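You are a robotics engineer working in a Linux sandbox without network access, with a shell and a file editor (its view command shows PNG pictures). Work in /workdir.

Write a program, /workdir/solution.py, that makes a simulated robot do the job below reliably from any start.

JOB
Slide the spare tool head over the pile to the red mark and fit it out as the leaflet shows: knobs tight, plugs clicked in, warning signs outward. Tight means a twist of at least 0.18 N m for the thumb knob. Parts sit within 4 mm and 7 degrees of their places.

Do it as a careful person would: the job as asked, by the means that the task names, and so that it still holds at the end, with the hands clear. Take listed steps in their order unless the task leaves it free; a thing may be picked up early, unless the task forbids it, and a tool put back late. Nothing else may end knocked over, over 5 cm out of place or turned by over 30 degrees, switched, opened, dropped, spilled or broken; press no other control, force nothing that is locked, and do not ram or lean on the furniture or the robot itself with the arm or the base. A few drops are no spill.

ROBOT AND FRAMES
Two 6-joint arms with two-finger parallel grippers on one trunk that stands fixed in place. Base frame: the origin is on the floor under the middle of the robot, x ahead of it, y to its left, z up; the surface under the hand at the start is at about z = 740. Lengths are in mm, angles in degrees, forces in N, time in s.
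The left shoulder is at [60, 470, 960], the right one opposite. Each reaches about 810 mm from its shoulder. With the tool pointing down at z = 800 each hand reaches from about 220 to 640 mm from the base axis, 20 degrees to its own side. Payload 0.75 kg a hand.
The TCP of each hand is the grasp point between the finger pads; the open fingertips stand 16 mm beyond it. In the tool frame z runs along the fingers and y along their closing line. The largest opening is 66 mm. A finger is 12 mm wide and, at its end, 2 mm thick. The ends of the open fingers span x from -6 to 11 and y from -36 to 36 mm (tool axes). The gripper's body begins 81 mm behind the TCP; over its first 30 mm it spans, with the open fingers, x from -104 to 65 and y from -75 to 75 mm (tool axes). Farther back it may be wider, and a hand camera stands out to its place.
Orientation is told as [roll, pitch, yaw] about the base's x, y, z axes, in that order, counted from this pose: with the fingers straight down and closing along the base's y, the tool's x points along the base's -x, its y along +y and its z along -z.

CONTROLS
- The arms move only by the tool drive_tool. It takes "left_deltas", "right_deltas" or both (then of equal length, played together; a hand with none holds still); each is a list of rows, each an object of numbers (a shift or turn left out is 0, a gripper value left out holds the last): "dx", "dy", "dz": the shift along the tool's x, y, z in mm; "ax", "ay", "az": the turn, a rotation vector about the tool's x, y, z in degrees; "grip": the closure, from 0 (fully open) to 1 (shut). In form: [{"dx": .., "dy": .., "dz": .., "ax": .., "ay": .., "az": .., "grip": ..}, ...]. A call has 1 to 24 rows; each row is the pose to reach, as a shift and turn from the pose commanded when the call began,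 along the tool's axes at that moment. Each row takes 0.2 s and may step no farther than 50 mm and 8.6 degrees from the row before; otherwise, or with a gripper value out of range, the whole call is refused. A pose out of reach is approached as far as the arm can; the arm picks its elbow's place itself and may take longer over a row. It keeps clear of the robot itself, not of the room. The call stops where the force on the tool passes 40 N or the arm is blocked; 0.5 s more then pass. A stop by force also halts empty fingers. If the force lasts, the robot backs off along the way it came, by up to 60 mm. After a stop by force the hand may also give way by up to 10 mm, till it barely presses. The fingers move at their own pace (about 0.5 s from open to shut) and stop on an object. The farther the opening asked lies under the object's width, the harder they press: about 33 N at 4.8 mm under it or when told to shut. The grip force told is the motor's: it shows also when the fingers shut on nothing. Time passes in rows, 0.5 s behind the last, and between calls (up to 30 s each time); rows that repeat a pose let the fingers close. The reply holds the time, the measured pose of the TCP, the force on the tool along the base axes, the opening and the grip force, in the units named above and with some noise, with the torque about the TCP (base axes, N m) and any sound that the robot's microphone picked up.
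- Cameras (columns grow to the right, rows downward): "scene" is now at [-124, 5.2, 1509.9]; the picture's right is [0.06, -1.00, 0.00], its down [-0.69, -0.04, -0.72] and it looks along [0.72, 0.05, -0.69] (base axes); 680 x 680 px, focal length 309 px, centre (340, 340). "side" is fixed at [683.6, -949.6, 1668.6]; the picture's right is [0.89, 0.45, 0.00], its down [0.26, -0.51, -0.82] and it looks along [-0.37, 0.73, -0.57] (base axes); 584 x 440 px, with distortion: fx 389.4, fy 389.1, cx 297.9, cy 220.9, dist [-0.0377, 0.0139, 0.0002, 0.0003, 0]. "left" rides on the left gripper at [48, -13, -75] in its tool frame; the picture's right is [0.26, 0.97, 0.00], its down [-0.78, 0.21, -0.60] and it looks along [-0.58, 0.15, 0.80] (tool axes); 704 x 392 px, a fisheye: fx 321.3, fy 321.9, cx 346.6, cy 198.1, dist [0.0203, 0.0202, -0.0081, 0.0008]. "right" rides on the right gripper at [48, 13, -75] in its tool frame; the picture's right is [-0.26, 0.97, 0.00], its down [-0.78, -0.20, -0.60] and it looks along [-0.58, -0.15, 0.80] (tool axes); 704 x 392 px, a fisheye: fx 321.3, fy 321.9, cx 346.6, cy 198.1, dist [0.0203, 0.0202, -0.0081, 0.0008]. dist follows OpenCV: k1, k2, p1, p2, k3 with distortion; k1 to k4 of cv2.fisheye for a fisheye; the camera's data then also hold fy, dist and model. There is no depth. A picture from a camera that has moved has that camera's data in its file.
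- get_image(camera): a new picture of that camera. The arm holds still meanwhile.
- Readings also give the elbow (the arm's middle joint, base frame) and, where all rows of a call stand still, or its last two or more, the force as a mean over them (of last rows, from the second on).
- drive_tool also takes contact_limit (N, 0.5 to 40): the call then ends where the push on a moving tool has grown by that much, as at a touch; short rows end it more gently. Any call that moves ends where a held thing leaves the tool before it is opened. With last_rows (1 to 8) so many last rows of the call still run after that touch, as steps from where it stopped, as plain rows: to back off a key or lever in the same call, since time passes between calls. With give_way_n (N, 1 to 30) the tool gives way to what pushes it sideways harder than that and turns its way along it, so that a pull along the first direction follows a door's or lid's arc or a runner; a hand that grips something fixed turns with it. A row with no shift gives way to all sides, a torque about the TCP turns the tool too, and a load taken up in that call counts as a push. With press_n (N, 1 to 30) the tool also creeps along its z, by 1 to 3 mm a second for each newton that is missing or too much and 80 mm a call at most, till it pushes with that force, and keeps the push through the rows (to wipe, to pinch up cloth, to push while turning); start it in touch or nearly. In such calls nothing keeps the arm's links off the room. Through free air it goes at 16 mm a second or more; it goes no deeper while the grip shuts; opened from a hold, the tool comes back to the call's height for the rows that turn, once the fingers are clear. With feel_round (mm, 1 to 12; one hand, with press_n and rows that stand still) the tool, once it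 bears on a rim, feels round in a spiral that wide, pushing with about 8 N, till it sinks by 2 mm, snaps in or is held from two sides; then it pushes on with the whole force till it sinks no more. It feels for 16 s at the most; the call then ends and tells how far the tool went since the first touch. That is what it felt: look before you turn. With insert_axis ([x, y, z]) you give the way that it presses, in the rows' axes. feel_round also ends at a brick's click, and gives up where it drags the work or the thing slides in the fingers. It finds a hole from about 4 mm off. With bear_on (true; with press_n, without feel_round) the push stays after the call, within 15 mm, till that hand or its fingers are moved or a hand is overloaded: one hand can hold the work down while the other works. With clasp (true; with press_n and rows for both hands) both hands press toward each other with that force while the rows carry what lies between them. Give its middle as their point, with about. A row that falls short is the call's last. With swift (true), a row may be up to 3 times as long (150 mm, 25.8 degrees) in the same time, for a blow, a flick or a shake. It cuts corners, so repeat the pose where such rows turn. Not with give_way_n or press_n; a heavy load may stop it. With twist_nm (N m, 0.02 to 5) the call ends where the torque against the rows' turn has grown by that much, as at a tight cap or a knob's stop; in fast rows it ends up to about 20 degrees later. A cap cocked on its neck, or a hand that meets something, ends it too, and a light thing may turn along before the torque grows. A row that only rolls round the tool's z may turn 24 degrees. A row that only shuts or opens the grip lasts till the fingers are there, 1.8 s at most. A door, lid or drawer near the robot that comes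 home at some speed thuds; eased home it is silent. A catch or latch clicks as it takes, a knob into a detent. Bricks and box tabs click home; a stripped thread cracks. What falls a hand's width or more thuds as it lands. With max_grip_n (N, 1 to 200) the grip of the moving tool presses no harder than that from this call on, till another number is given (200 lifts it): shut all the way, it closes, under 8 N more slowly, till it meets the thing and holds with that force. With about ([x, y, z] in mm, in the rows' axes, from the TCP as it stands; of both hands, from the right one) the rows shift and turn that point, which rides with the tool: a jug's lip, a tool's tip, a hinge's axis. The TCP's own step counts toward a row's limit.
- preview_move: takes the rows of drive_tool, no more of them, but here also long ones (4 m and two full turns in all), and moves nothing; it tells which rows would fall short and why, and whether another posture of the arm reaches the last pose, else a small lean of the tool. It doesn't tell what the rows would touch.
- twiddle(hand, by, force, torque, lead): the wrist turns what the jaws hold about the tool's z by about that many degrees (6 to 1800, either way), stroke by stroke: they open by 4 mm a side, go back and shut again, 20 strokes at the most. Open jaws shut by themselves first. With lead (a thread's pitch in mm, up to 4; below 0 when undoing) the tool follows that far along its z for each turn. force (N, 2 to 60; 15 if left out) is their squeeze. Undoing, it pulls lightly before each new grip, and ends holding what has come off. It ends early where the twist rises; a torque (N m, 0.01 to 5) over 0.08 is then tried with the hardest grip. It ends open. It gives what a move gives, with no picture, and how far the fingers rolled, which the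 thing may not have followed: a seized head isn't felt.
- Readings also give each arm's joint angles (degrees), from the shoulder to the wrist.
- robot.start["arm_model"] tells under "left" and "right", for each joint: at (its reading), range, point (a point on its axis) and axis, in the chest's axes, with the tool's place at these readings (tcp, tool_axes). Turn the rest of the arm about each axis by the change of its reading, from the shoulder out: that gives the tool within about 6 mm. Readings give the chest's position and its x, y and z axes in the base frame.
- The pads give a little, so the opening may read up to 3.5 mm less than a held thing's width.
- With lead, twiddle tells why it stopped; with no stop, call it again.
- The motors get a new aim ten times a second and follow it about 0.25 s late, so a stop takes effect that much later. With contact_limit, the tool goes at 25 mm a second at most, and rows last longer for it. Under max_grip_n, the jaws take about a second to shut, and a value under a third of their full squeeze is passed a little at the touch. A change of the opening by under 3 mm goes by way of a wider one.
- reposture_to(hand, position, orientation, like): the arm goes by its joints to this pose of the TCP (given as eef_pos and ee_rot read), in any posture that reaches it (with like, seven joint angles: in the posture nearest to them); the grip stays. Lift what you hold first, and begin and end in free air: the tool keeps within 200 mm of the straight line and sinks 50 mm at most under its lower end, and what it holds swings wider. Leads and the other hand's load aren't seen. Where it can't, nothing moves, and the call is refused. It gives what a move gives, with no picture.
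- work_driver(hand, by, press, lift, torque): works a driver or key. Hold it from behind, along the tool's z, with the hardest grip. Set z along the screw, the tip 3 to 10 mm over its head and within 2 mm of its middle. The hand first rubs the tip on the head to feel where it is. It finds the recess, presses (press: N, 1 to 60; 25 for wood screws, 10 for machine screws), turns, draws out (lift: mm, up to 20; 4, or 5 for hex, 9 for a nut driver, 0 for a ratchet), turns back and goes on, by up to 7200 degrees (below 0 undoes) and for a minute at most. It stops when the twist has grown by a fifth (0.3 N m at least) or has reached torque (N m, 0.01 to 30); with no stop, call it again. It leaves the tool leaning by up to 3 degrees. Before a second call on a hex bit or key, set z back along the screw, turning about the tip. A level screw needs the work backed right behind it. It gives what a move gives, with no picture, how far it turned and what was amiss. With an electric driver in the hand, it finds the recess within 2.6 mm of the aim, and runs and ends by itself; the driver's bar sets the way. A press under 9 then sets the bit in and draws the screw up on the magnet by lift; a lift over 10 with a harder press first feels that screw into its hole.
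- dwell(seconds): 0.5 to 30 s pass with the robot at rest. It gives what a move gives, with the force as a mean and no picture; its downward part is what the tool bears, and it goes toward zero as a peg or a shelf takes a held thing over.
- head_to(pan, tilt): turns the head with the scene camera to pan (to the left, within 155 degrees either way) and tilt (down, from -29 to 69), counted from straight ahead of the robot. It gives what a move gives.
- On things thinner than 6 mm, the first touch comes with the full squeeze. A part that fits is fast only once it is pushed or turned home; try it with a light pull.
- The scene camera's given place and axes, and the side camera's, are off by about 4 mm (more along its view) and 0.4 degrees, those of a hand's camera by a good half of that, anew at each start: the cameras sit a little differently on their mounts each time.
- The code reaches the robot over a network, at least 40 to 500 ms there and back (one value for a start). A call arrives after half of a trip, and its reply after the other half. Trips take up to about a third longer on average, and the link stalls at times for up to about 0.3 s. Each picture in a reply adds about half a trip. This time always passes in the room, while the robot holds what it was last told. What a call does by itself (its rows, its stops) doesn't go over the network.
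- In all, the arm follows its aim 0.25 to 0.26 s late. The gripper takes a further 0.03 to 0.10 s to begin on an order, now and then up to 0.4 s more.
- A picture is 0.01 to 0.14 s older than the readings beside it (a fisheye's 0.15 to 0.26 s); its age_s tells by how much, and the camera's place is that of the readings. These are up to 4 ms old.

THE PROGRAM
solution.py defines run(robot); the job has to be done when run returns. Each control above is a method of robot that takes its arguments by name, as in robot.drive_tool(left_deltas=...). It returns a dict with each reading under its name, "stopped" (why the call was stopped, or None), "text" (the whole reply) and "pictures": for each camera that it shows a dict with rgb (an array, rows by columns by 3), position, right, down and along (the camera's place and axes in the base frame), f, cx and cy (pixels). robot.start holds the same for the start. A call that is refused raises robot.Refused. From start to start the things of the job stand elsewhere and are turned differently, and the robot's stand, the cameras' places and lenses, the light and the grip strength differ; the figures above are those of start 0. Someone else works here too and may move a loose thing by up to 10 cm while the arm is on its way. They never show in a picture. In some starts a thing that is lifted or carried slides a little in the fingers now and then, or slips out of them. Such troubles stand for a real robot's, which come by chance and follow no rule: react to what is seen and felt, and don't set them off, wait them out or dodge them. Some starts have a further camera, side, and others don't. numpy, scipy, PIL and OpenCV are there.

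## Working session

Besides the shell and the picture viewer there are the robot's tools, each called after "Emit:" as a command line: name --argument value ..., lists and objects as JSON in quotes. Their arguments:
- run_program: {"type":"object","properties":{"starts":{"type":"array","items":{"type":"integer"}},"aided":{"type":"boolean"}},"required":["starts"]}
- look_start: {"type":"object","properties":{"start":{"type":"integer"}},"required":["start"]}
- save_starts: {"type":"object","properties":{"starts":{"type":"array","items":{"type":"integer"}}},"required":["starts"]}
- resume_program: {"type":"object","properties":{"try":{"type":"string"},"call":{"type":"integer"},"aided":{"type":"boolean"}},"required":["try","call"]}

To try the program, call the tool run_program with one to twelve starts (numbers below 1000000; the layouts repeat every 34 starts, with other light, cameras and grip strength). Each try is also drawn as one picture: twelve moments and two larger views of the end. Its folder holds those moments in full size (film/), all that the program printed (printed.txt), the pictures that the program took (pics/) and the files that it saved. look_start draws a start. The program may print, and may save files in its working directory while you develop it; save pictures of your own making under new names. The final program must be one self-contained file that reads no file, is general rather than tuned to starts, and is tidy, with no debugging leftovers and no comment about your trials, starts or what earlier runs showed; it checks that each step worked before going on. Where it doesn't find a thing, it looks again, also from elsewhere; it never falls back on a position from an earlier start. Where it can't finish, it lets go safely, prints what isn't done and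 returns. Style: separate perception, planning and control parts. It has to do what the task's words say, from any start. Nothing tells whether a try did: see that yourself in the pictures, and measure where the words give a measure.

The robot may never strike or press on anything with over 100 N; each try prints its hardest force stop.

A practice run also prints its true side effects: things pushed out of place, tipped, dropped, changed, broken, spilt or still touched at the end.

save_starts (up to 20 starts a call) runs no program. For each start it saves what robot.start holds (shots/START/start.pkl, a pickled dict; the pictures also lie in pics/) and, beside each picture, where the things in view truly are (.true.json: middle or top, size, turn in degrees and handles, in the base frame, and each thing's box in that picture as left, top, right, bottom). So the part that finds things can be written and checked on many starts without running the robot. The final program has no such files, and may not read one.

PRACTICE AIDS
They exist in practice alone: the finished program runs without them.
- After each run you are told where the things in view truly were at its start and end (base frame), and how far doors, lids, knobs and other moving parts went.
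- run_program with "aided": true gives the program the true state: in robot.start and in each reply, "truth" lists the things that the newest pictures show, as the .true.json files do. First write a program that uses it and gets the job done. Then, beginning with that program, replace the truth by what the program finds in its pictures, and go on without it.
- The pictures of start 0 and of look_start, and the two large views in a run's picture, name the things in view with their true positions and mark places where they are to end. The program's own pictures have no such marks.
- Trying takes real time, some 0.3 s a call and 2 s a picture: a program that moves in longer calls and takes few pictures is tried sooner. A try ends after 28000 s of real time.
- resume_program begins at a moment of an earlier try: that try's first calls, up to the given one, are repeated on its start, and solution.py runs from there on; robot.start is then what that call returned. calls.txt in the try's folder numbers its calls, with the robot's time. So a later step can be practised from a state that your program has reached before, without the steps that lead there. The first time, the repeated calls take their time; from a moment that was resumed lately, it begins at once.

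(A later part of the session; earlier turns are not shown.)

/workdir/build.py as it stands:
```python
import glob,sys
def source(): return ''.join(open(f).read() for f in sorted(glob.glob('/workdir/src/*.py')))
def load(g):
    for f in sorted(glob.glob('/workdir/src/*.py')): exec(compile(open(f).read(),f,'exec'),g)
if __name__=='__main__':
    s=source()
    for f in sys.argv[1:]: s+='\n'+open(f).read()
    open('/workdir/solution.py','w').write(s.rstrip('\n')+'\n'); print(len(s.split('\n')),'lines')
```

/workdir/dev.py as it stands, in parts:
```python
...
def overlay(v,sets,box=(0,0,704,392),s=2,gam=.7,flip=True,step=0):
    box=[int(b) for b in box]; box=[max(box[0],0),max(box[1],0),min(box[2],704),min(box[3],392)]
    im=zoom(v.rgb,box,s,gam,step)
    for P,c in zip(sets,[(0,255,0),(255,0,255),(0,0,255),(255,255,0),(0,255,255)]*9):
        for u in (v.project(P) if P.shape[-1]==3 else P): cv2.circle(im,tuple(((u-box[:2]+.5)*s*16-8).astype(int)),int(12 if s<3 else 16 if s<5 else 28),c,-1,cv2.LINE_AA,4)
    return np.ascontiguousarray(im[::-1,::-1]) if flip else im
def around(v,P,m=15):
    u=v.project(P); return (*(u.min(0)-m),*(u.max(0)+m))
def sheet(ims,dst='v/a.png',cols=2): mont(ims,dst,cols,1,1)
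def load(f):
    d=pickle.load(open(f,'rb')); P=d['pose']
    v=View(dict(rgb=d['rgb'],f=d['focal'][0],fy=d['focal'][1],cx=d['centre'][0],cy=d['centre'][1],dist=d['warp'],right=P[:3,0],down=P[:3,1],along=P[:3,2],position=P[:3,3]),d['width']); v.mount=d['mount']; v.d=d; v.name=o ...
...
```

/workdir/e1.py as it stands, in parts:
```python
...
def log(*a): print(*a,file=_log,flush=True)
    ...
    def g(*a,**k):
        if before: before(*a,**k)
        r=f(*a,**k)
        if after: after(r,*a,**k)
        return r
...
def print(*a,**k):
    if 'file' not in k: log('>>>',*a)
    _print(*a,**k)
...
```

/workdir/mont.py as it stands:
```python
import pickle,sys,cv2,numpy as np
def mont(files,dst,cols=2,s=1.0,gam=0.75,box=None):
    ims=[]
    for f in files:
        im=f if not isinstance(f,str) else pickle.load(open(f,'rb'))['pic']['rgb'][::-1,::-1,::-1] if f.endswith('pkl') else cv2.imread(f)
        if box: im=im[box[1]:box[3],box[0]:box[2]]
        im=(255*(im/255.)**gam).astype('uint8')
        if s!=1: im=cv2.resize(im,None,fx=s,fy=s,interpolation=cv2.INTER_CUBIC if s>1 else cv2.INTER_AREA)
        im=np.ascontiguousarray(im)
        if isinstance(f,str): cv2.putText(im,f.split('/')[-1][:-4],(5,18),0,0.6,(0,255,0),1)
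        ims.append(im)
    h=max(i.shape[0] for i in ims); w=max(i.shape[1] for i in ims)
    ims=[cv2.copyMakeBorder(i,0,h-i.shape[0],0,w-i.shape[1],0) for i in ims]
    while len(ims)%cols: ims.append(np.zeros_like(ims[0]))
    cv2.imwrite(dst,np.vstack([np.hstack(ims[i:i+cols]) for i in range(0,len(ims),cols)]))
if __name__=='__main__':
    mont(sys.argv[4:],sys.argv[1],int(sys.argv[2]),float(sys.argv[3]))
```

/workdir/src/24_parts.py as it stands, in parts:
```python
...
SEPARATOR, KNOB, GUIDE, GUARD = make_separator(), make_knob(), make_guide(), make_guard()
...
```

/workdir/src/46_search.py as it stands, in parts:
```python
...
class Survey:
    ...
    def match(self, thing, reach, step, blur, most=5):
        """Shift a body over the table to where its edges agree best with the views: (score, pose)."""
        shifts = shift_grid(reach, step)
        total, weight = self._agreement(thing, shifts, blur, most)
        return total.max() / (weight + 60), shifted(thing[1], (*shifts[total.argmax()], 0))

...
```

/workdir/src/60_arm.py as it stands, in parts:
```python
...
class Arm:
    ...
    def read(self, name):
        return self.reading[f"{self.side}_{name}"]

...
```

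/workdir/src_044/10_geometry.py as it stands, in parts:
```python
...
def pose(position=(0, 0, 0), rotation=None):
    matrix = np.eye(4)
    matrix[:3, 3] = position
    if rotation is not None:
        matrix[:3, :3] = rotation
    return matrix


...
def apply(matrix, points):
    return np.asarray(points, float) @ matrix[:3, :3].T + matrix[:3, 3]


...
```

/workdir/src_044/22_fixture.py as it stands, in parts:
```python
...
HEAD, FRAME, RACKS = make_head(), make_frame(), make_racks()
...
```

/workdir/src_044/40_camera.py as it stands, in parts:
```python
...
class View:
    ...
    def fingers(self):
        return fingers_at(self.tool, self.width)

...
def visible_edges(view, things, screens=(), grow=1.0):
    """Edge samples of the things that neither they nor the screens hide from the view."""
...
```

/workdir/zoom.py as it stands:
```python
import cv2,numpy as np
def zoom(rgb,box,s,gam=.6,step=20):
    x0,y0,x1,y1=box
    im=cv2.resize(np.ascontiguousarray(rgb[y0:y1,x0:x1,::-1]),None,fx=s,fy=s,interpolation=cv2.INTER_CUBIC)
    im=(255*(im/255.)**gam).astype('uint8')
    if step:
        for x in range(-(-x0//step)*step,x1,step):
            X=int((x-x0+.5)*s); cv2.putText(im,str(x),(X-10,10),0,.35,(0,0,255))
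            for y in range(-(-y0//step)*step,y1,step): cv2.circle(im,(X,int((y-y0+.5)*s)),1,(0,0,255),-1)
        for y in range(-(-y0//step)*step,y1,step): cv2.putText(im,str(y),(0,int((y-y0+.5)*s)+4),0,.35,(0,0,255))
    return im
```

View /workdir/v/a.png

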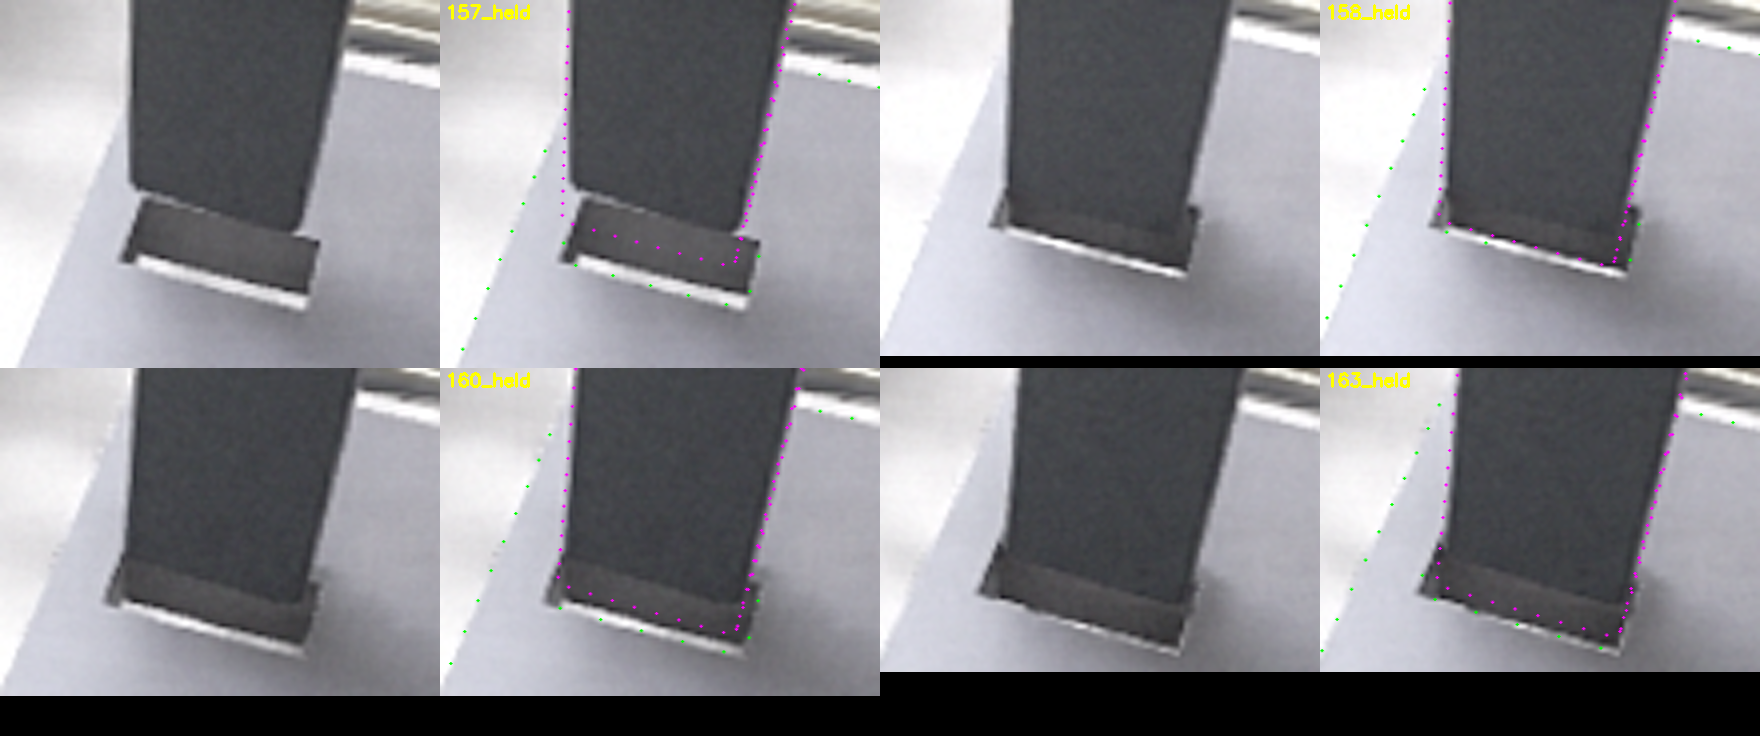

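```bash
cd /workdir; cat > t2.py <<'E'
from dev import *
import re
for d in sorted(glob.glob('runs/03[0-2]*')+glob.glob('runs/04[3-6]*')):
    L=open(d+'/log.txt').read().split('\n'); k=None; last=None
    for i,l in enumerate(L):
        if l.startswith('== '): w=l.split(); k=w[1]; g=' '.join(w[6:9])
        m=re.match(r'\s+\[(\d+)\] held',l)
        if m and k=='sg':
            n=int(m[1])
            if 'tip to' in L[i-1] and L[i-2].startswith('   settle') and last:
                out=[]
                for j in (last,n):
                    p=pickle.load(open(glob.glob(f'{d}/cap/{j:03d}_*')[0],'rb')); w=p['where']; H=p.get('head',-40)
                    T=apply(w,[(0,-44.8,0),(0,44.8,0)])-(-36,H,100)
                    out.append(f"x {T[0,0]:5.1f} {T[1,0]:5.1f} y {T[:,1].mean():5.1f} z {T[0,2]:5.1f} {T[1,2]:5.1f}")
                print(d[5:].ljust(12),g.ljust(18),' | '.join(out),L[i-1].split('] [')[1],'IN' if max(T[:,2])<11.6 else '')
            last=n
E
python t2.py
```

```text
030_start10  24 20/90 20/90     x   0.4   0.0 y  -0.8 z  15.9  17.6 | x   0.3   0.0 y   0.5 z   8.1   9.6 0.2 1.0 9.0 IN
030_start15  21 10/90 10/90     x  -0.0  -0.3 y   0.2 z  16.2  15.0 | x   0.1   0.0 y  -0.0 z   8.4   7.4 -0.0 -0.4 7.6 IN
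031_start13  24 20/90 20/90     x  -0.2  -0.9 y  -0.1 z  13.6  14.6 | x   0.4   0.0 y  -1.1 z   9.0   9.4 -0.3 0.3 8.0 IN
031_start18  24 20/90 20/90     x   1.0   0.5 y   0.7 z  16.4  17.7 | x  -0.1  -0.4 y  -0.5 z   5.7   6.7 -0.9 -0.0 6.7 IN
031_start3   33 50/90 50/90     x   1.8   2.3 y   0.8 z  20.8  19.1 | x   1.4   1.3 y   0.8 z  15.0  15.1 1.8 1.9 14.7 
031_start3   33 50/90 50/90     x   1.2   1.8 y  -0.1 z  18.0  16.4 | x   2.6   3.6 y   5.9 z  14.6  15.2 3.3 4.5 14.8 
031_start3   33 50/90 50/90     x   2.6   3.5 y  -0.3 z  20.8  17.8 | x   2.1   2.9 y   4.4 z  14.9  15.0 2.6 4.7 14.7 
031_start3   33 50/90 50/90     x   0.9   2.2 y   0.4 z  17.7  15.1 | x   1.2   2.1 y   5.4 z  14.6  15.4 1.7 5.1 14.8 
031_start3   33 50/90 50/90     x   0.1   0.9 y   2.2 z  19.2  17.4 | x   0.4   1.4 y   3.7 z  14.1  15.3 1.1 3.7 15.0 
031_start3   33 50/90 50/90     x   0.7   1.4 y   1.4 z  17.1  16.4 | x   0.2   1.2 y   3.8 z  11.9  15.3 0.4 2.7 13.6 
031_start3   33 50/90 50/90     x   2.2   2.7 y  -0.3 z  18.9  20.9 | x   2.4   3.1 y   1.1 z  14.9  15.5 2.7 2.9 15.1 
031_start3   33 50/90 50/90     x   0.6   2.0 y  -0.6 z  17.0  15.9 | x   0.3   0.5 y  -2.9 z   5.9   5.4 0.2 -1.5 6.4 IN
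031_start5   30 40/90 40/90     x  -0.6  -0.2 y  -0.6 z  16.9  14.7 | x  -0.9  -0.7 y  -0.5 z   6.6   5.9 -1.1 -0.8 7.0 IN
031_start8   21 10/90 10/90     x   0.5   0.2 y   1.1 z  18.3  17.8 | x  -0.0   0.2 y   0.6 z   7.2   7.7 0.2 -0.5 7.5 IN
032_start1   9 30/90 30/90      x   3.1   3.4 y  -4.7 z  24.9  24.2 | x   0.5   1.0 y   7.8 z   9.1  16.5 1.4 2.2 14.4 
032_start1   9 30/90 30/90      x   3.4   3.0 y  -0.7 z  22.8  23.4 | x  -1.0  -0.5 y  -0.3 z  12.6   9.3 -0.6 1.7 11.3 
032_start1   9 30/90 30/90      x   2.2   2.2 y  -3.0 z  21.6  21.2 | x   1.0   2.2 y   2.1 z  14.2  15.8 1.7 2.5 15.2 
032_start1   9 30/90 30/90      x   0.3   1.0 y  -1.0 z  24.1  24.4 | x   0.5   2.2 y   2.6 z  13.2  15.6 1.6 2.3 14.9 
032_start1   9 30/90 30/90      x   1.7   1.1 y   0.2 z  24.1  23.9 | x   0.4  -0.3 y   1.1 z   6.3   7.2 0.3 -0.8 7.6 IN
032_start14  11 50/90 50/90     x   1.6   1.5 y  -1.8 z  23.1  22.5 | x  -0.2  -0.0 y  -0.6 z   6.5   6.0 0.1 -0.9 7.3 IN
032_start2   9 30/90 30/90      x   0.6   0.7 y  -2.4 z  20.7  21.1 | x  -0.6  -1.3 y  -0.7 z  13.5   8.1 -1.0 2.2 10.5 
032_start2   9 30/90 30/90      x  -0.3  -0.3 y  -0.6 z  21.8  20.2 | x  -0.2   0.2 y   0.3 z   9.1  10.0 -0.3 -0.2 9.5 IN
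032_start6   8 20/90 20/90      x   0.5   0.6 y  -1.6 z  21.1  20.1 | x  -0.0   0.0 y  -0.5 z   8.5   9.9 -0.4 -0.8 9.0 IN
032_start8   8 20/90 20/90      x  -0.2  -0.2 y  -3.4 z  22.0  22.1 | x  -0.9  -0.2 y  -0.5 z   8.0   9.0 -0.4 -0.6 7.4 IN
043_start0   169 1/-45 55/-2    x  -1.3  -1.7 y   2.4 z  24.4  25.0 | x  -0.6  -0.6 y  -0.6 z   4.8   6.1 -1.0 -1.3 5.7 IN
043_start0   169 1/-45 55/-2    x  -2.0  -1.8 y  -0.5 z  20.9  20.4 | x  -0.4  -0.7 y   2.6 z   9.9  17.8 -1.1 0.6 11.2 
043_start0   169 1/-45 55/-2    x  -0.9  -0.9 y  -0.7 z  18.5  18.9 | x  -0.3   0.0 y   0.0 z   9.0  11.6 -0.6 -0.7 10.5 
043_start0   169 1/-45 55/-2    x  -0.6  -0.6 y   0.1 z  15.1  15.1 | x   0.0   0.3 y   1.1 z   7.1  10.0 -0.2 0.4 9.4 IN
043_start11  175 1/45 59/8      x  -1.1  -1.0 y   0.2 z  23.1  22.3 | x   0.2  -0.4 y  -0.2 z  10.0   7.8 0.2 1.0 7.8 IN
043_start4   175 1/45 59/8      x  -1.7  -0.9 y  -0.5 z  19.3  20.5 | x   0.4   1.0 y  -0.9 z  12.6  13.5 0.5 -0.5 11.9 
043_start7   172 0/-45 47/13    x   1.6   0.8 y  -0.1 z  23.3  24.9 | x   0.9  -0.4 y   1.7 z   7.3   9.2 -0.5 0.8 8.0 IN
044_start0   172 0/-47 57/9     x   2.7   2.8 y  -2.0 z  21.3  21.5 | x  -0.3  -0.8 y   1.7 z   7.5  10.6 -1.0 0.2 8.9 IN
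044_start12  53 52/90 50/90     x  -0.6  -0.5 y   0.3 z  20.9  20.2 | x   2.1   1.3 y   0.0 z  12.2  13.3 2.3 0.3 13.6 
044_start12  53 52/90 50/90     x   0.8   1.4 y  -1.7 z  21.7  20.7 | x   1.0   0.7 y   3.2 z  11.1  13.9 0.2 2.5 12.0 
044_start12  53 52/90 50/90     x   3.2   3.8 y  -1.8 z  26.6  26.5 | x   2.7   3.0 y   0.7 z  11.9  14.4 2.3 1.5 14.2 
044_start12  53 52/90 50/90     x   0.2   0.8 y   2.3 z  24.2  24.5 | x   2.3   2.6 y   0.9 z  12.0  14.6 1.8 1.2 12.8 
044_start12  53 52/90 50/90     x  -0.4   0.6 y   1.1 z  27.4  27.0 | x   0.9   1.2 y   1.8 z  12.0  15.0 0.7 2.0 13.4 
044_start12  53 52/90 50/90     x  -1.3  -0.2 y   0.5 z  24.3  23.7 | x  -0.1  -0.2 y   2.8 z  11.4  14.3 -0.8 2.6 12.7 
044_start12  53 52/90 50/90     x   1.4   2.1 y  -2.1 z  25.6  25.4 | x  -2.9  -2.4 y  -1.0 z  12.0  14.8 -2.7 -0.5 13.0 
044_start12  53 52/90 50/90     x   0.2   0.2 y  -0.1 z  23.0  22.2 | x   1.3   1.0 y   1.1 z  12.0  12.2 0.8 0.6 10.8 
044_start12  53 52/90 50/90     x   1.9   2.1 y  -0.6 z  21.7  20.9 | x   2.0   0.9 y   0.4 z  12.0  11.7 3.0 2.5 13.9 
044_start12  53 52/90 50/90     x   0.4   0.6 y  -0.4 z  24.6  23.4 | x   2.5   2.5 y   2.5 z  12.1  14.9 1.5 2.2 12.2 
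044_start12  53 52/90 50/90     x   0.3   1.1 y   1.7 z  24.5  23.5 | x   0.2  -0.1 y   0.4 z  12.2  12.7 -0.1 2.4 13.9 
044_start12  53 52/90 50/90     x  -0.4  -0.5 y  -0.7 z  23.4  22.8 | x   1.1   0.2 y   2.9 z  10.4  13.4 0.2 2.5 11.5 
044_start12  53 52/90 50/90     x  -3.3  -3.7 y   0.4 z  19.4  18.9 | x  -1.3  -1.5 y   2.2 z  12.7  15.7 -1.2 1.9 14.4 
044_start12  53 52/90 50/90     x  -1.6  -1.3 y  -0.9 z  24.2  24.8 | x  -0.2  -0.4 y  -1.7 z  13.0  13.1 -0.2 0.2 14.4 
044_start12  53 52/90 50/90     x   0.2  -0.2 y  -0.4 z  22.6  22.1 | x  -0.8  -1.5 y  -1.1 z  13.1  15.3 -1.9 -2.6 13.8 
044_start12  53 52/90 50/90     x  -1.0  -1.0 y  -0.6 z  20.3  19.7 | x   1.3   0.9 y  -1.7 z  12.9  14.4 0.6 -1.7 14.0 
044_start12  53 52/90 50/90     x  -1.2  -1.6 y  -2.0 z  21.7  21.0 | x   4.0   4.4 y   1.0 z  13.4  15.1 4.0 1.5 14.3 
044_start12  181 0/-42 40/-123  x  -3.1  -3.2 y   1.3 z  20.3  20.2 | x   0.2  -0.1 y  -1.4 z  11.7   9.0 -0.1 -0.1 11.8 
044_start12  181 0/-42 40/-123  x  -5.9  -6.3 y   2.3 z  18.8  18.3 | x  -1.0  -0.5 y   0.8 z  13.3  13.4 -1.2 1.6 13.5 
044_start12  181 0/-42 40/-123  x  -4.9  -5.3 y  -0.6 z  20.1  18.8 | x   0.1  -0.7 y  -0.2 z  13.4  12.8 -0.8 0.9 13.9 
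044_start12  181 0/-42 40/-123  x  -3.4  -3.8 y   0.6 z  21.2  21.3 | x   0.2  -0.8 y   2.3 z   4.9   7.3 -1.1 1.6 5.8 IN
044_start4   179 0/45 32/-57    x  -0.5  -0.0 y   0.4 z  23.1  22.8 | x   0.4   0.9 y  -0.5 z  12.8  10.8 0.5 -1.1 12.9 
044_start4   179 0/45 32/-57    x  -0.1   0.4 y   2.1 z  21.1  22.5 | x  -0.1   0.5 y  -0.4 z  12.1  10.9 -0.0 -0.0 12.5 
044_start4   179 0/45 32/-57    x   1.0   1.4 y   0.0 z  26.0  26.5 | x   0.8   1.9 y  -1.4 z  13.0  10.8 1.2 -0.8 11.9 
044_start4   179 0/45 32/-57    x  -1.4  -1.2 y   1.9 z  23.6  23.5 | x   3.1   2.3 y  -2.0 z  15.0  10.9 2.5 -1.8 15.1 
044_start4   179 0/45 32/-57    x  -1.6  -2.9 y   4.2 z  16.6  16.6 | x  -1.2  -1.0 y   0.1 z  15.1  10.7 -0.2 0.8 13.0 
044_start4   179 0/45 32/-57    x   0.1   0.5 y   1.0 z  23.6  23.6 | x  -0.8  -0.3 y  -1.4 z  12.2  10.6 -0.7 -0.5 10.1 
044_start4   179 0/45 32/-57    x  -0.1   0.0 y   2.4 z  22.1  22.9 | x  -0.5  -0.2 y   0.0 z  12.0  11.3 0.1 -1.3 11.5 
044_start4   179 0/45 32/-57    x  -0.3   0.1 y  -1.9 z  26.3  25.7 | x   0.0   0.3 y  -1.8 z  12.2  10.7 0.1 -2.5 11.6 
044_start4   179 0/45 32/-57    x   1.7   2.1 y  -0.4 z  23.6  23.5 | x   0.9   1.9 y  -1.4 z  12.8  10.0 1.3 -1.0 11.1 
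044_start4   179 0/45 32/-57    x   1.5   2.5 y  -0.7 z  20.4  20.7 | x   0.3   1.0 y  -0.7 z  11.8   9.4 0.1 0.2 8.6 
044_start4   179 0/45 32/-57    x  -0.6  -0.0 y   1.8 z  22.0  23.1 | x   1.0   0.5 y   1.3 z  12.1  11.1 0.2 0.1 12.4 
044_start4   179 0/45 32/-57    x  -0.8  -1.4 y  -0.3 z  22.6  24.4 | x   0.3   0.2 y  -1.2 z  12.5  10.9 0.0 -1.2 11.5 
044_start4   179 0/45 32/-57    x   1.5   1.1 y   1.1 z  20.6  22.2 | x   0.9   0.3 y  -1.9 z  11.8  11.3 0.4 -2.0 10.8 
044_start4   179 0/45 32/-57    x  -1.3  -1.0 y   1.8 z  23.2  23.9 | x   0.4   0.6 y   0.7 z  13.9  11.0 0.8 1.1 12.3 
044_start4   179 0/45 32/-57    x  -0.5  -0.4 y   2.2 z  17.1  17.8 | x  -0.0   0.7 y  -0.6 z  13.1  11.4 0.1 0.0 12.0 
044_start4   179 0/45 32/-57    x  -1.5  -0.9 y   0.1 z  23.4  23.5 | x  -1.6  -0.1 y  -1.5 z  14.9  13.0 -0.3 -2.1 14.1 
044_start4   179 0/45 32/-57    x  -0.7  -0.4 y  -0.4 z  20.5  21.2 | x  -0.1   1.0 y  -1.4 z  13.9  11.2 0.4 -1.0 12.1 
044_start4   179 0/45 32/-57    x  -0.2   0.3 y  -0.9 z  22.7  22.0 | x   0.5   1.5 y  -2.3 z  14.7  11.0 1.2 -1.8 12.4 
044_start4   179 0/45 32/-57    x   1.9   2.5 y   1.5 z  21.7  22.1 | x   1.0   2.0 y  -1.4 z  14.7  10.8 1.6 -1.0 11.8 
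044_start4   179 0/45 32/-57    x   1.0   1.9 y   2.5 z  17.4  17.3 | x   2.0   3.1 y   1.1 z  14.4  10.8 2.9 1.5 12.8 
044_start4   179 0/45 32/-57    x  -1.1  -0.4 y   3.7 z  18.6  19.1 | x   0.1   1.3 y   1.0 z  14.5  11.1 1.1 1.7 12.7 
044_start4   179 0/45 32/-57    x  -0.2  -0.2 y   2.2 z  20.3  21.4 | x  -0.5   0.3 y   1.1 z  13.5  11.1 1.1 1.9 12.3 
044_start4   179 0/45 32/-57    x  -0.7  -0.4 y   1.5 z  19.8  20.3 | x  -2.3  -1.2 y  -0.5 z  14.8  12.7 -1.7 -0.1 13.9 
044_start4   179 0/45 32/-57    x  -3.2  -3.1 y  -0.2 z  21.6  21.3 | x  -2.5  -1.7 y  -2.4 z  15.6  11.2 -2.3 -2.1 13.1 
044_start4   179 0/45 32/-57    x   0.1   0.4 y  -1.6 z  26.5  24.9 | x  -2.5  -1.6 y  -2.9 z  15.8  11.3 -0.8 -3.2 14.2 
044_start4   179 0/45 32/-57    x   1.6   1.7 y   0.0 z  27.3  27.2 | x   0.2   0.7 y  -3.5 z  13.4  10.9 0.5 -4.0 12.4 
044_start4   179 0/45 32/-57    x   1.4   2.0 y  -2.1 z  25.1  24.3 | x   0.8   1.6 y  -1.7 z  13.0  10.9 1.3 -2.6 11.8 
044_start4   173 2/40 41/120    x  -0.7  -0.4 y   2.1 z  23.5  23.6 | x   0.1   1.0 y  -2.3 z  10.8   7.4 -0.3 -0.5 8.0 IN
044_start7   172 0/-42 47/13    x   1.1   1.0 y  -0.4 z  23.8  24.0 | x   0.4   0.2 y   2.6 z   9.4   9.3 -0.8 1.2 9.9 IN
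046_start10  172 1/-135 47/13   x   0.3   0.5 y  -0.5 z  22.6  21.9 | x   0.0  -0.9 y   0.6 z  10.8   5.4 -0.4 2.9 10.4 IN
046_start10  172 1/-135 47/13   x  -0.5  -0.8 y  -0.9 z  19.7  20.9 | x   0.6  -0.8 y   1.5 z   7.5  11.9 -0.2 0.1 9.3 
046_start10  172 1/-135 47/13   x   2.3   2.5 y  -2.0 z  22.6  21.6 | x  -1.1  -1.6 y   0.1 z   6.0   7.2 -1.7 -1.2 6.6 IN
046_start10  172 1/-45 47/13    x  -2.0  -3.3 y   0.6 z  24.7  25.1 | x   1.0  -0.8 y   2.8 z   8.6   7.4 0.2 2.9 9.8 IN
046_start12  173 0/-42 33/63    x  -0.1  -0.1 y  -0.3 z  16.9  15.7 | x   0.1  -0.3 y  -0.2 z  11.7   8.5 -0.6 1.7 10.2 
046_start13  172 1/-90 47/13    x  -0.4  -0.1 y  -1.0 z  22.8  23.7 | x   1.1  -0.3 y   1.8 z  10.3  13.3 0.3 -0.4 8.9 
046_start13  172 1/-90 47/13    x  -1.0  -1.5 y  -0.3 z  24.0  23.2 | x   1.4   0.4 y   1.2 z  10.6  12.1 0.3 0.7 10.1 
046_start13  8 15/90 20/90      x  -0.1  -0.1 y  -1.6 z  20.4  19.9 | x   0.2   0.3 y   0.3 z   9.3  10.0 0.0 0.4 9.7 IN
```

```bash
cd /workdir; grep -n "tip to \[.*8.9\]" -A1 runs/044_start4/log.txt | grep held | sed -n '3,4p'; grep -n "tip to \[.*8.9\]" -A1 runs/044_start12/log.txt | grep held | sed -n '5,6p'; cat src/40_camera.py | sed -n 1,232p
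```

```text
134-   [98] held [0.1 0.0 0.5 0.2 -0.1 0.1] 0.74 95 cam 0.71 w 2.8
142-   [101] held [-0.0 0.1 0.4 -0.1 -0.2 -0.4] 0.73 93 cam 0.75 w 2.8
90-   [82] held [0.2 -0.0 -0.4 -0.1 -0.4 0.1] 0.77 96 cam 0.75 w 3.0
97-   [84] held [0.1 -0.0 -0.2 -0.1 -0.3 0.1] 0.72 92 cam 0.75 w 3.0

# =============================================================================
# Perception: pictures, and fitting a body's edges to them
# =============================================================================

class View:
    """One picture of a hand camera. Its pose is the best belief and may be refined."""

    def __init__(self, picture, width=0.0):
        self.width = width              # the hand's opening
        self.mount = np.eye(4)          # the camera in the tool's frame
        self.rgb = np.ascontiguousarray(picture["rgb"])
        self.focal = vec(picture["f"], picture["fy"])
        self.centre = vec(picture["cx"], picture["cy"])
        self.warp = np.array(picture["dist"], float)
        u, _, vt = np.linalg.svd(np.c_[picture["right"], picture["down"], picture["along"]])
        self.read_pose = pose(picture["position"], u @ vt)
        self.pose = self.read_pose.copy()
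        self.tone = np.log(cv2.GaussianBlur(self.rgb.astype(np.float32), (0, 0), 0.7) + 20)
        self.size = vec(self.rgb.shape[1], self.rgb.shape[0])
        self._grain, self._light = {}, None

    @property
    def light(self):
        if self._light is None:
            self._light = (self.rgb.astype(np.float32) / 255) ** 2.2
        return self._light

    def thrift(self):
        """Free the memory of what can be worked out again."""
        self._grain, self._light = {}, None

    @property
    def eye(self):
        return self.pose[:3, 3]

    @property
    def tool(self):
        return self.pose @ inverse(self.mount)

    def fingers(self):
        return fingers_at(self.tool, self.width)

    def _bend(self, angle):
        a2, k = angle * angle, self.warp
        return 1 + a2 * (k[0] + a2 * (k[1] + a2 * (k[2] + a2 * k[3])))

    def project(self, points):
        local = (points - self.eye) @ self.pose[:3, :3]
        radius = np.hypot(local[..., 0], local[..., 1]) + 1e-9
        angle = np.minimum(np.arctan2(radius, local[..., 2]), 1.6)
        gain = angle * self._bend(angle) / radius
        return self.centre + self.focal * local[..., :2] * gain[..., None]

    def rays(self, pixels):
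        flat = (np.asarray(pixels, float) - self.centre) / self.focal
        radius = np.linalg.norm(flat, axis=-1, keepdims=True) + 1e-9
        angle = radius
        for _ in range(6):
            angle = radius / self._bend(angle)
        local = np.concatenate([flat / radius * np.sin(angle), np.cos(angle)], -1)
        return local @ self.pose[:3, :3].T

    def on_level(self, pixels, z):
        rays = self.rays(pixels)
        return self.eye + rays * ((z - self.eye[2]) / np.minimum(rays[..., 2:], -1e-3))

    def shows(self, pixels, border=4):
        inside = ((pixels > border) & (pixels < self.size - 1 - border)).all(-1)
        return inside & (np.linalg.norm(pixels - self.centre, axis=-1) < 352 - border)

    def grain(self, blur):
        """Edge direction (as a doubled angle) per pixel, saturating with contrast, in bytes about 128."""
        if blur not in self._grain:
            gx = cv2.Sobel(self.tone, cv2.CV_32F, 1, 0, scale=1 / 8)
            gy = cv2.Sobel(self.tone, cv2.CV_32F, 0, 1, scale=1 / 8)
            xx, xy, yy = (gx * gx).mean(2), (gx * gy).mean(2), (gy * gy).mean(2)
            field = np.dstack([xx - yy, 2 * xy]) / (xx + yy + 0.03 ** 2)[..., None]
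            field = cv2.GaussianBlur(field, (0, 0), blur) if blur else field
            self._grain[blur] = (field * 127 + 128.5).astype(np.uint8)
        return self._grain[blur]


def sample(image, pixels):
    """Bilinear samples of an image at an array of pixels of any shape."""
    flat = pixels.reshape(-1, 2).astype(np.float32)
    padded = np.zeros((-(-len(flat) // 1024) * 1024, 2), np.float32)
    padded[:len(flat)] = flat
    out = cv2.remap(image, padded.reshape(-1, 1024, 2), None, cv2.INTER_LINEAR,
                    borderMode=cv2.BORDER_REPLICATE)
    return out.reshape(len(padded), -1)[:len(flat)].reshape(pixels.shape[:-1] + (-1,))


def hidden(eye, points, things, grow):
    """Which points lie behind any of the things, a list of (body, pose)."""
    mask = np.zeros(len(points), bool)
    for body, where in things:
        back = inverse(where)
        mask |= body.hides(apply(back, eye), apply(back, points), grow)
    return mask


def depth_image(view, things, coarseness=3):
    """For each pixel, how far the view reaches before it meets one of the things, a little grown."""
    pixels = np.stack(np.meshgrid(*[np.arange((coarseness - 1) / 2, size, coarseness) for size in view.size]), -1)
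    rays = view.rays(pixels.reshape(-1, 2))
    depth = np.full(len(rays), 5000.0)
    for body, where in things:
        eye, local = apply(inverse(where), view.eye), rays @ where[:3, :3]
        near = np.linalg.norm(np.cross(local, body.middle - eye), axis=1) < body.radius + 2
        depth[near] = np.minimum(depth[near], body.entries(eye, local[near], 1.0).min(0))
    depth = cv2.erode(depth.reshape(pixels.shape[:2]).astype(np.float32), np.ones((2, 2)))
    return cv2.resize(depth, None, fx=coarseness, fy=coarseness, interpolation=cv2.INTER_NEAREST)


def visible_edges(view, things, screens=(), grow=1.0):
    """Edge samples of the things that neither they nor the screens hide from the view."""
    points, tangents = [], []
    for body, where in things:
        p, t = body.outline(apply(inverse(where), view.eye))
        points.append(apply(where, p))
        tangents.append(t @ where[:3, :3].T)
    points, tangents = np.vstack(points), np.vstack(tangents)
    keep = view.shows(view.project(points))
    keep &= np.abs((unit(points - view.eye) * tangents).sum(1)) < 0.97
    points, tangents = points[keep], tangents[keep]
    keep = ~hidden(view.eye, points, things, -0.15) & ~hidden(view.eye, points, screens, grow)
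    return points[keep], tangents[keep]


def edge_normals(view, points, tangents):
    pixels = view.project(points)
    along = unit(view.project(points + 0.2 * tangents) - pixels)
    return pixels, np.stack([-along[..., 1], along[..., 0]], -1)


def edge_agreement(view, pixels, normals, blur=0):
    """Per sample, from -1 to 1: does the picture have an edge of that direction there?"""
    field = (sample(view.grain(blur), pixels).astype(np.float32) - 128) / 127
    nx, ny = normals[..., 0], normals[..., 1]
    return (field[..., 0] * (nx * nx - ny * ny) + field[..., 1] * 2 * nx * ny) * view.shows(pixels)


def nearest_edges(view, pixels, normals, reach):
    """Offset along each normal to the likeliest edge within reach, and its weight."""
    steps = np.arange(-np.ceil(reach) - 1.5, np.ceil(reach) + 1.6, 0.5)
    line = pixels[:, None] + steps[:, None] * normals[:, None]
    along = np.stack([normals[:, 1], -normals[:, 0]], -1)[:, None]
    rows = [sample(view.tone, line + k * along) for k in (-1, 0, 1)]
    mean = sum(rows) / 3
    across = np.sqrt(((mean[:, 2:] - mean[:, :-2]) ** 2).mean(2))
    aside = np.sqrt((((rows[2] - rows[0]) / 2)[:, 1:-1] ** 2).mean(2))
    low, mid, high = across[:, :-2], across[:, 1:-1], across[:, 2:]
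    clarity = (mid ** 2 - 2 * aside[:, 1:-1] ** 2).clip(0) / (mid ** 2 + 0.035 ** 2)
    merit = clarity * mid ** 0.25 * ((mid >= low) & (mid > high))
    merit = merit * np.exp(-0.5 * (steps[2:-2] / (0.7 * reach)) ** 2)
    i, k = np.arange(len(pixels)), merit.argmax(1)
    offsets = steps[2:-2][k]
    for _ in range(2):
        offsets = offsets + edge_centres(view, pixels + offsets[:, None] * normals, normals)
    return offsets, clarity[i, k] * (merit[i, k] > 0)


def edge_centres(view, pixels, normals):
    """Offset along each normal to the middle of the step in light that lies near the pixel."""
    steps = np.arange(-2, 2.1, 0.5)
    line = pixels[:, None] + np.r_[steps - 0.25, 2.25][:, None] * normals[:, None]
    along = np.stack([normals[:, 1], -normals[:, 0]], -1)[:, None]
    rises = np.diff(sum(sample(view.light, line + k * along) for k in (-1, 0, 1)), axis=1)
    weights = (rises * rises[:, 3:6].sum(1, keepdims=True)).sum(2).clip(0) ** 2 + 1e-15
    return weights @ steps / weights.sum(1)


class Fit:
    """Result of an edge fit: the motion found, and how well the picture bears it out."""

    def __init__(self, motion, support, count, covariance):
        self.motion, self.support, self.count = motion, support, count
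        self.covariance = covariance
        self.spread = np.sqrt(np.diag(covariance).clip(0))


def fit_edges(view, points, tangents, pivot, freedom, reaches=(6, 4, 3, 2, 1.5, 1.5)):
    """Move edge samples rigidly till they lie on the picture's edges.

    freedom is a 6 x n matrix: its columns are the twists about the pivot that are
    allowed, each as large as one standard deviation of what is known beforehand.
    """
    count = freedom.shape[1]
    state, covariance, support = np.zeros(count), freedom @ freedom.T, 0.0
    if len(points) < 8:
        return Fit(np.eye(4), 0.0, len(points), covariance)
    for reach in reaches:
        motion = nudged(np.eye(4), freedom @ state, pivot)
        moved = apply(motion, points)
        pixels, normals = edge_normals(view, moved, tangents @ motion[:3, :3].T)
        offsets, weights = nearest_edges(view, pixels, normals, reach)
        weights = weights * view.shows(pixels)
        pull = np.stack([((view.project(moved + 0.1 * axis) - pixels) * normals).sum(1) * 10
                         for axis in np.eye(3)], 1)
        lever = moved - apply(motion, pivot)
        slope = np.c_[pull, np.radians(np.cross(lever, pull))] @ freedom
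        change = np.zeros(count)
        for _ in range(4):
            miss = offsets - slope @ change
            trust = weights / (1 + (miss / (0.45 * reach)) ** 2) ** 2 / max(1.0, 0.5 * reach) ** 2
            info = slope.T @ (slope * trust[:, None]) + np.eye(count)
            change = np.linalg.solve(info, slope.T @ (trust * offsets) - state)
        state += change
        support = float(np.mean(weights * (np.abs(offsets - slope @ change) < 1.0)))
        covariance = freedom @ np.linalg.solve(info, freedom.T)
    return Fit(nudged(np.eye(4), freedom @ state, pivot), support, len(points), covariance)


def best_swing(view, points, tangents, spans, step, blur):
    """Search turns about the eye that bring the edge samples onto edges; best first."""
    pixels, normals = edge_normals(view, points, tangents)
    axes = view.pose[:3, :3].T
    flow = np.stack([view.project(apply(nudged(np.eye(4), np.r_[0, 0, 0, axis], view.eye), points))
                     - pixels for axis in axes], -1)
    grids = [np.arange(-round(s / d), round(s / d) + 1) * d
             for s, d in zip(spans, (step, step, 2 * step))]
    turns = np.stack(np.meshgrid(*grids, indexing="ij"), -1).reshape(-1, 3)
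    scores = np.concatenate([
        edge_agreement(view, pixels + np.einsum("pij,tj->tpi", flow, part), normals, blur).mean(1)
        for part in np.array_split(turns, 1 + len(turns) * len(points) // 400000)])
    best = []
    for i in np.argsort(-scores)[:200]:
        if len(best) < 3 and all(norm(turns[i] - other) > 4 * step for other in best):
            best.append(turns[i])
    return [nudged(np.eye(4), np.r_[0, 0, 0, t @ axes], view.eye) for t in best]
```

```bash
cd /workdir; python - <<'E'
from dev import *
ims=[]
for run,n in (('044_start4',101),('044_start12',84)):
    v=load(glob.glob(f'runs/{run}/cap/{n:03d}*')[0]); w=v.d['where']; H=pose((0,v.d['head'],0)); th=[(GUARD.body,w)]
    sets=[visible_edges(v,[(HEAD,H)],v.fingers()+th)[0],visible_edges(v,th,v.fingers())[0]]
    box=around(v,apply(w,GUARD.body.corners),30); print(box)
    ims+=[overlay(v,[],box,s=3),overlay(v,sets,box,s=3)]
sheet(ims,cols=4)
E
```

```text
(np.float64(293.5394138854649), np.float64(-35.374097002054185), np.float64(425.4807772268919), np.float64(189.38266318250234))
(np.float64(266.00255078849636), np.float64(-4.836437495059556), np.float64(397.6101293306714), np.float64(206.85702765502683))
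```

View /workdir/v/a.png

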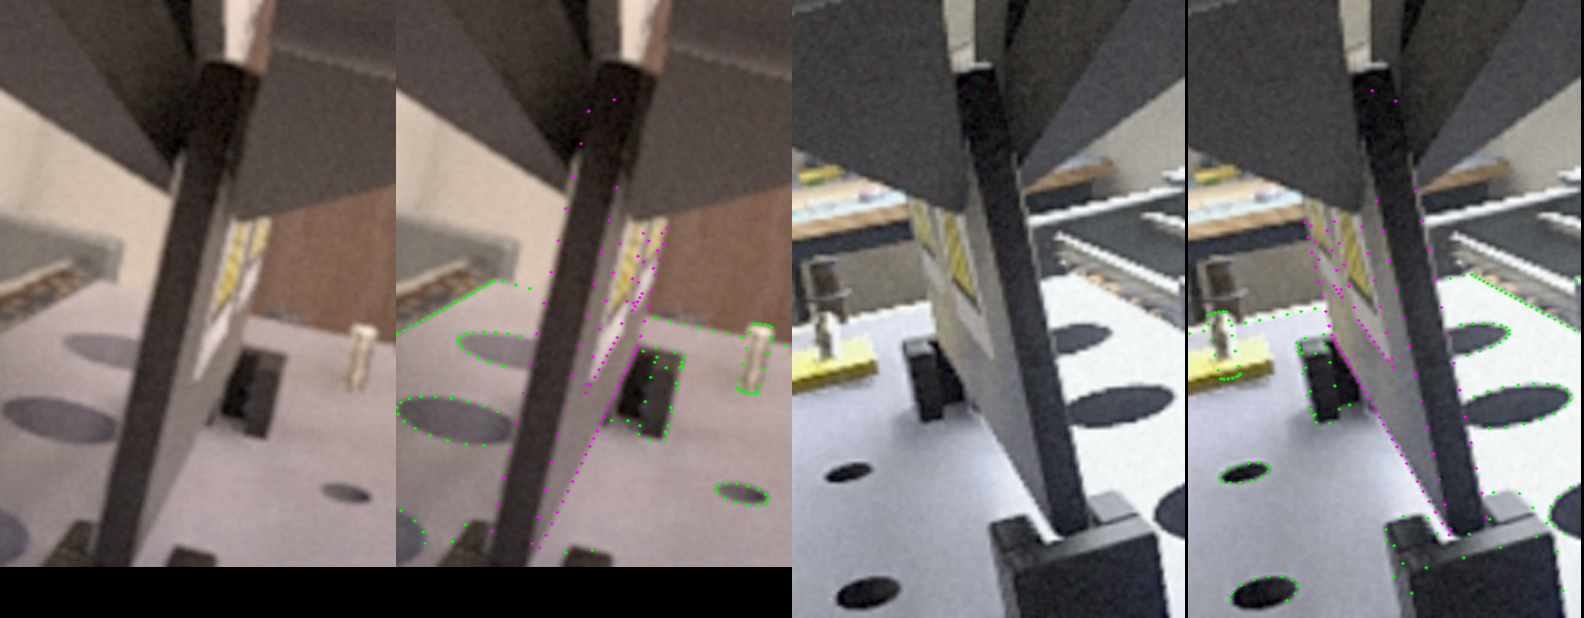

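```bash
cd /workdir; sed -n 95,252p src/10_geometry.py; cat src/20_models.py
```

```text
    def __init__(self, step):
        self.step = step            # spacing of the edge samples
        self.hulls = []             # (plane normals, plane offsets)
        self.drums = []             # upright cylinders: x, y, radius, z0, z1
        self.flanks = []            # cone flanks: x, y, r0, z0, r1, z1
        self.hull_corners = []
        self.points, self.tangents = np.zeros((0, 3)), np.zeros((0, 3))
        self.faces = np.zeros((0, 2, 3))    # the normals beside an edge that shows only in outline
        self.corners = np.zeros((0, 3))

    def _add_edge(self, points, tangents, faces=0.0):
        self.points = np.vstack([self.points, points])
        self.tangents = np.vstack([self.tangents, tangents])
        self.faces = np.vstack([self.faces, faces + np.zeros((len(points), 2, 3))])

    def _include(self, corners):
        self.corners = np.vstack([self.corners, corners])
        self.half = np.ptp(self.corners, axis=0) / 2
        self.middle, self.radius = self.corners.min(0) + self.half, norm(self.half)

    def lines(self, corners, closed=False):
        corners = np.array(corners, float)
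        ends = np.roll(corners, -1, 0) if closed else corners[1:]
        for a, b in zip(corners, ends):
            count = max(1, round(norm(b - a) / self.step))
            share = (np.arange(count)[:, None] + 0.5) / count
            self._add_edge(a + share * (b - a), np.tile(unit(b - a), (count, 1)))
        return self

    def rectangle(self, xs, ys, z):
        return self.lines([(xs[i], ys[j], z) for i, j in ((0, 0), (1, 0), (1, 1), (0, 1))], True)

    def circle(self, x, y, z, radius, slopes=np.zeros((2, 2))):
        """A level circle. With the (outward, upward) normals beside it, it shows only in outline."""
        count = max(14, round(2 * np.pi * radius / min(self.step, 3.0)))
        a = np.arange(count) * 2 * np.pi / count
        out = np.c_[np.cos(a), np.sin(a), 0 * a]
        self._add_edge((x, y, z) + radius * out, np.cross(UP, out),
                       out[:, None] * slopes[:, :1] + UP * slopes[:, 1:])
        return self

    def hull(self, corners):
        planes = np.unique(ConvexHull(corners).equations.round(6), axis=0)
        self.hulls.append((planes[:, :3], -planes[:, 3]))
        self.hull_corners.append(corners)
        self._include(corners)
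        return self

    def box(self, xs, ys, zs, edges=True):
        self.hull(np.array(list(itertools.product(xs, ys, zs)), float))
        if edges:
            self.rectangle(xs, ys, zs[0]).rectangle(xs, ys, zs[1])
            for x, y in itertools.product(xs, ys):
                self.lines([(x, y, zs[0]), (x, y, zs[1])])
        return self

    def lathe(self, profile, x=0.0, y=0.0):
        """A turned solid, from points (radius, z, colour from there on) that run upward."""
        points = vec((0, profile[0][1]), *[point[:2] for point in profile], (0, profile[-1][1]))
        slopes = unit(np.diff(points, axis=0)[:, ::-1] * (1, -1))
        for i, (radius, z, colour) in enumerate(profile):
            same = colour == profile[max(i - 1, 0)][2]
            self.circle(x, y, z, radius, slopes[i:i + 2] * same)
            self._include([(x + u * radius, y + v * radius, z) for u in (1, -1) for v in (1, -1)])
        for (r0, z0, _), (r1, z1, _) in zip(profile, profile[1:]):
            if z1 > z0 + 0.7:
                self.flanks.append((x, y, r0, z0, r1, z1))
                slices = 1 + int(min(abs(r1 - r0) / 1.6, (z1 - z0) / 1.4))
                zs, rs = np.linspace(z0, z1, slices + 1), np.linspace(r0, r1, slices + 1)
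                self.drums += [(x, y, min(rs[i:i + 2]), *zs[i:i + 2]) for i in range(slices)]
        return self

    def strip(self, section, half):
        """The edges of a section of (x, z) points, drawn out by half to either side."""
        for side in (half, -half):
            self.lines([(x, side, z) for x, z in section], True)
        for x, z in section:
            self.lines([(x, -half, z), (x, half, z)])
        return self

    def outline(self, eye):
        """Edge samples and their tangents, with the flanks' outlines as seen from eye."""
        shown = np.einsum("pfi,pi->pf", self.faces, eye - self.points).prod(1) <= 0
        points, tangents = [self.points[shown]], [self.tangents[shown]]
        for x, y, r0, z0, r1, z1 in self.flanks:
            count = round((z1 - z0) / self.step)
            away = vec(eye[0] - x, eye[1] - y)
            cosine = (r0 + (r1 - r0) * (eye[2] - z0) / (z1 - z0)) / (norm(away) + 1e-9)
            if count == 0 or abs(cosine) > 0.95:
                continue
            share = (np.arange(count)[:, None] + 0.5) / count
            for sign in (1, -1):
                a = np.arctan2(away[1], away[0]) + sign * np.arccos(cosine)
                low, high = (vec(x + r * np.cos(a), y + r * np.sin(a), z)
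                             for r, z in ((r0, z0), (r1, z1)))
                points.append(low + share * (high - low))
                tangents.append(np.tile(unit(high - low), (count, 1)))
        return np.vstack(points), np.vstack(tangents)

    def entries(self, eye, rays, grow=0.0):
        """For each solid, the multiple of each ray at which it enters (inf: it misses)."""
        found = []
        with np.errstate(divide="ignore", invalid="ignore"):
            for normals, offsets in self.hulls:
                rate = rays @ normals.T + 1e-12
                reach = (offsets + grow - normals @ eye) / rate
                near = np.where(rate < 0, reach, 0).max(1).clip(0)
                far = np.where(rate > 0, reach, np.inf).min(1)
                found.append(np.where(near < far, near, np.inf)[None])
            if self.drums:
                x, y, radius, z0, z1 = np.array(self.drums).T[:, :, None]
                dx, dy = eye[0] - x, eye[1] - y
                a = rays[:, 0] ** 2 + rays[:, 1] ** 2 + 1e-12
                b = dx * rays[:, 0] + dy * rays[:, 1]
                root = np.sqrt(b * b - a * (dx * dx + dy * dy - (radius + grow) ** 2))
                low, high = (z0 - grow - eye[2]) / rays[:, 2], (z1 + grow - eye[2]) / rays[:, 2]
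                near = np.maximum((-b - root) / a, np.minimum(low, high)).clip(0)
                far = np.minimum((-b + root) / a, np.maximum(low, high))
                found.append(np.where(near < far, near, np.inf))
        return np.vstack(found)

    def hides(self, eye, points, grow):
        return self.entries(eye, points - eye, grow).min(0) < 1.0

    def skin(self, spacing):
        """Points spread over the outer surface, with the solids' edges among them."""
        found = []
        for corners in self.hull_corners:
            for a, b, c in corners[ConvexHull(corners).simplices]:
                count = int(2 * max(norm(b - a), norm(c - a), norm(c - b)) / spacing) + 1
                i, j = np.triu_indices(count + 1)
                found.append(a + np.outer(i, b - a) / count + np.outer(count - j, c - a) / count)
        for x, y, radius, z0, z1 in self.drums:
            a, z = np.meshgrid(np.linspace(0, 2 * np.pi, 24), np.linspace(z0, z1, 12))
            found.append(np.c_[x + radius * np.cos(a.ravel()), y + radius * np.sin(a.ravel()), z.ravel()])
        points = np.vstack(found)
        points = points[self.distance(points) > -0.01]
        points = points[np.argsort(-np.linalg.norm(points - points.mean(0), axis=1))]
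        return points[np.unique(np.floor(points / spacing), axis=0, return_index=True)[1]]

    def distance(self, points):
        """Distance from each point to the nearest solid (negative inside)."""
        least = np.full(len(points), np.inf)
        for normals, offsets in self.hulls:
            over = points @ normals.T - offsets
            if len(offsets) == 6:
                gap = np.linalg.norm(over.clip(0), axis=1) + over.max(1).clip(None, 0)
            else:
                gap = over.max(1)
            least = np.minimum(least, gap)
        for x, y, radius, z0, z1 in self.drums:
            out = np.hypot(points[:, 0] - x, points[:, 1] - y) - radius
            off = np.maximum(z0 - points[:, 2], points[:, 2] - z1)
            gap = np.hypot(out.clip(0), off.clip(0)) + np.maximum(out, off).clip(None, 0)
            least = np.minimum(least, gap)
        return least



# =============================================================================
# Models: the hand, the fixture and the parts
# =============================================================================

SIDES = ("left", "right")
OPENING = 66.0
PINCH = vec(2.5, 0, 6)          # the middle of the pads, in the tool's frame
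FINGERTIP = 15.6                # the z of the fingers' ends


def outward(side):
    """The sense of y toward an arm's own side."""
    return 1 if side == "left" else -1


def make_finger():
    """The finger on the tool's +y side, at an opening of 0."""
    finger = Body(3.0)
    finger.hull(vec((7.7, 0.3, 15.6), (-2, 0.2, 15.2), (7.5, 1.2, 15.6), (-2, 1.2, 15.2),
                    (19, 5.8, -40), (19.2, 24.3, -40), (-27, 7, -52), (-23, 25, -42),
                    (19, 8, -60), (19, 26, -60), (-22, 8, -60), (-22, 26, -60)))
    finger.hull(vec(*[(x, y, z) for x, z in ((18, -39), (25, -45), (27.3, -51), (25, -57), (18, -61))
                      for y in (1.7 - 0.103 * z, 26.2)]))
    finger.box((-21, 19), (8, 26.2), (-82, -60), edges=False)
    finger.lines([(19, 5.8, -39.7), (7.7, 0.3, 15.6), (-2, 0.2, 15.0), (-25.5, 6.7, -48.5)])
    finger.lines([(7.5, 1.1, 15.8), (19.2, 24.3, -40)])
    return finger


def make_palm():
    """The left gripper's body with its two cameras; the right one is its mirror image."""
    palm = Body(10.0)
    palm.hull(vec(*[(x, side * y, z) for x, y in ((21, 75), (-27, 75), (-37, 20))
                    for side in (1, -1) for z in (-101, -80)]))
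    palm.hull(vec(*[(x, y, z) for x, z in ((20, -100), (42, -79), (55, -69), (65, -83), (52, -94))
                    for y in (-25, -4)]))
    palm.hull(vec(*[(x, y, z) for x, z in ((-30, -112), (-64, -117), (-103, -101), (-112, -123),
                                           (-70, -143), (-30, -130)) for y in (-22, 22)]))
    palm.box((-32, 20), (-22, 22), (-150, -101)).box((-26, 26), (-27, 27), (-215, -150))
    return palm


FINGER, PALM = make_finger(), make_palm()
FINGER_SKIN = FINGER.skin(6.0)
PALM_SKINS = {"left": PALM.skin(11.0)}
PALM_SKINS["right"] = PALM_SKINS["left"] * (1, -1, 1)


def fingers_at(tool, width):
    """Both fingers as (body, pose); the second one is the mirror image of the first."""
    return [(FINGER, tool @ pose((0, side * width / 2, 0), np.diag([1, side, 1]))) for side in (1, -1)]


def hand_at(side, tool, width):
    return fingers_at(tool, width) + [(PALM, tool @ pose(rotation=np.diag([1, outward(side), 1])))]


def finger_skins(width):
    return np.vstack([apply(where, FINGER_SKIN) for _, where in fingers_at(np.eye(4), width)])
```

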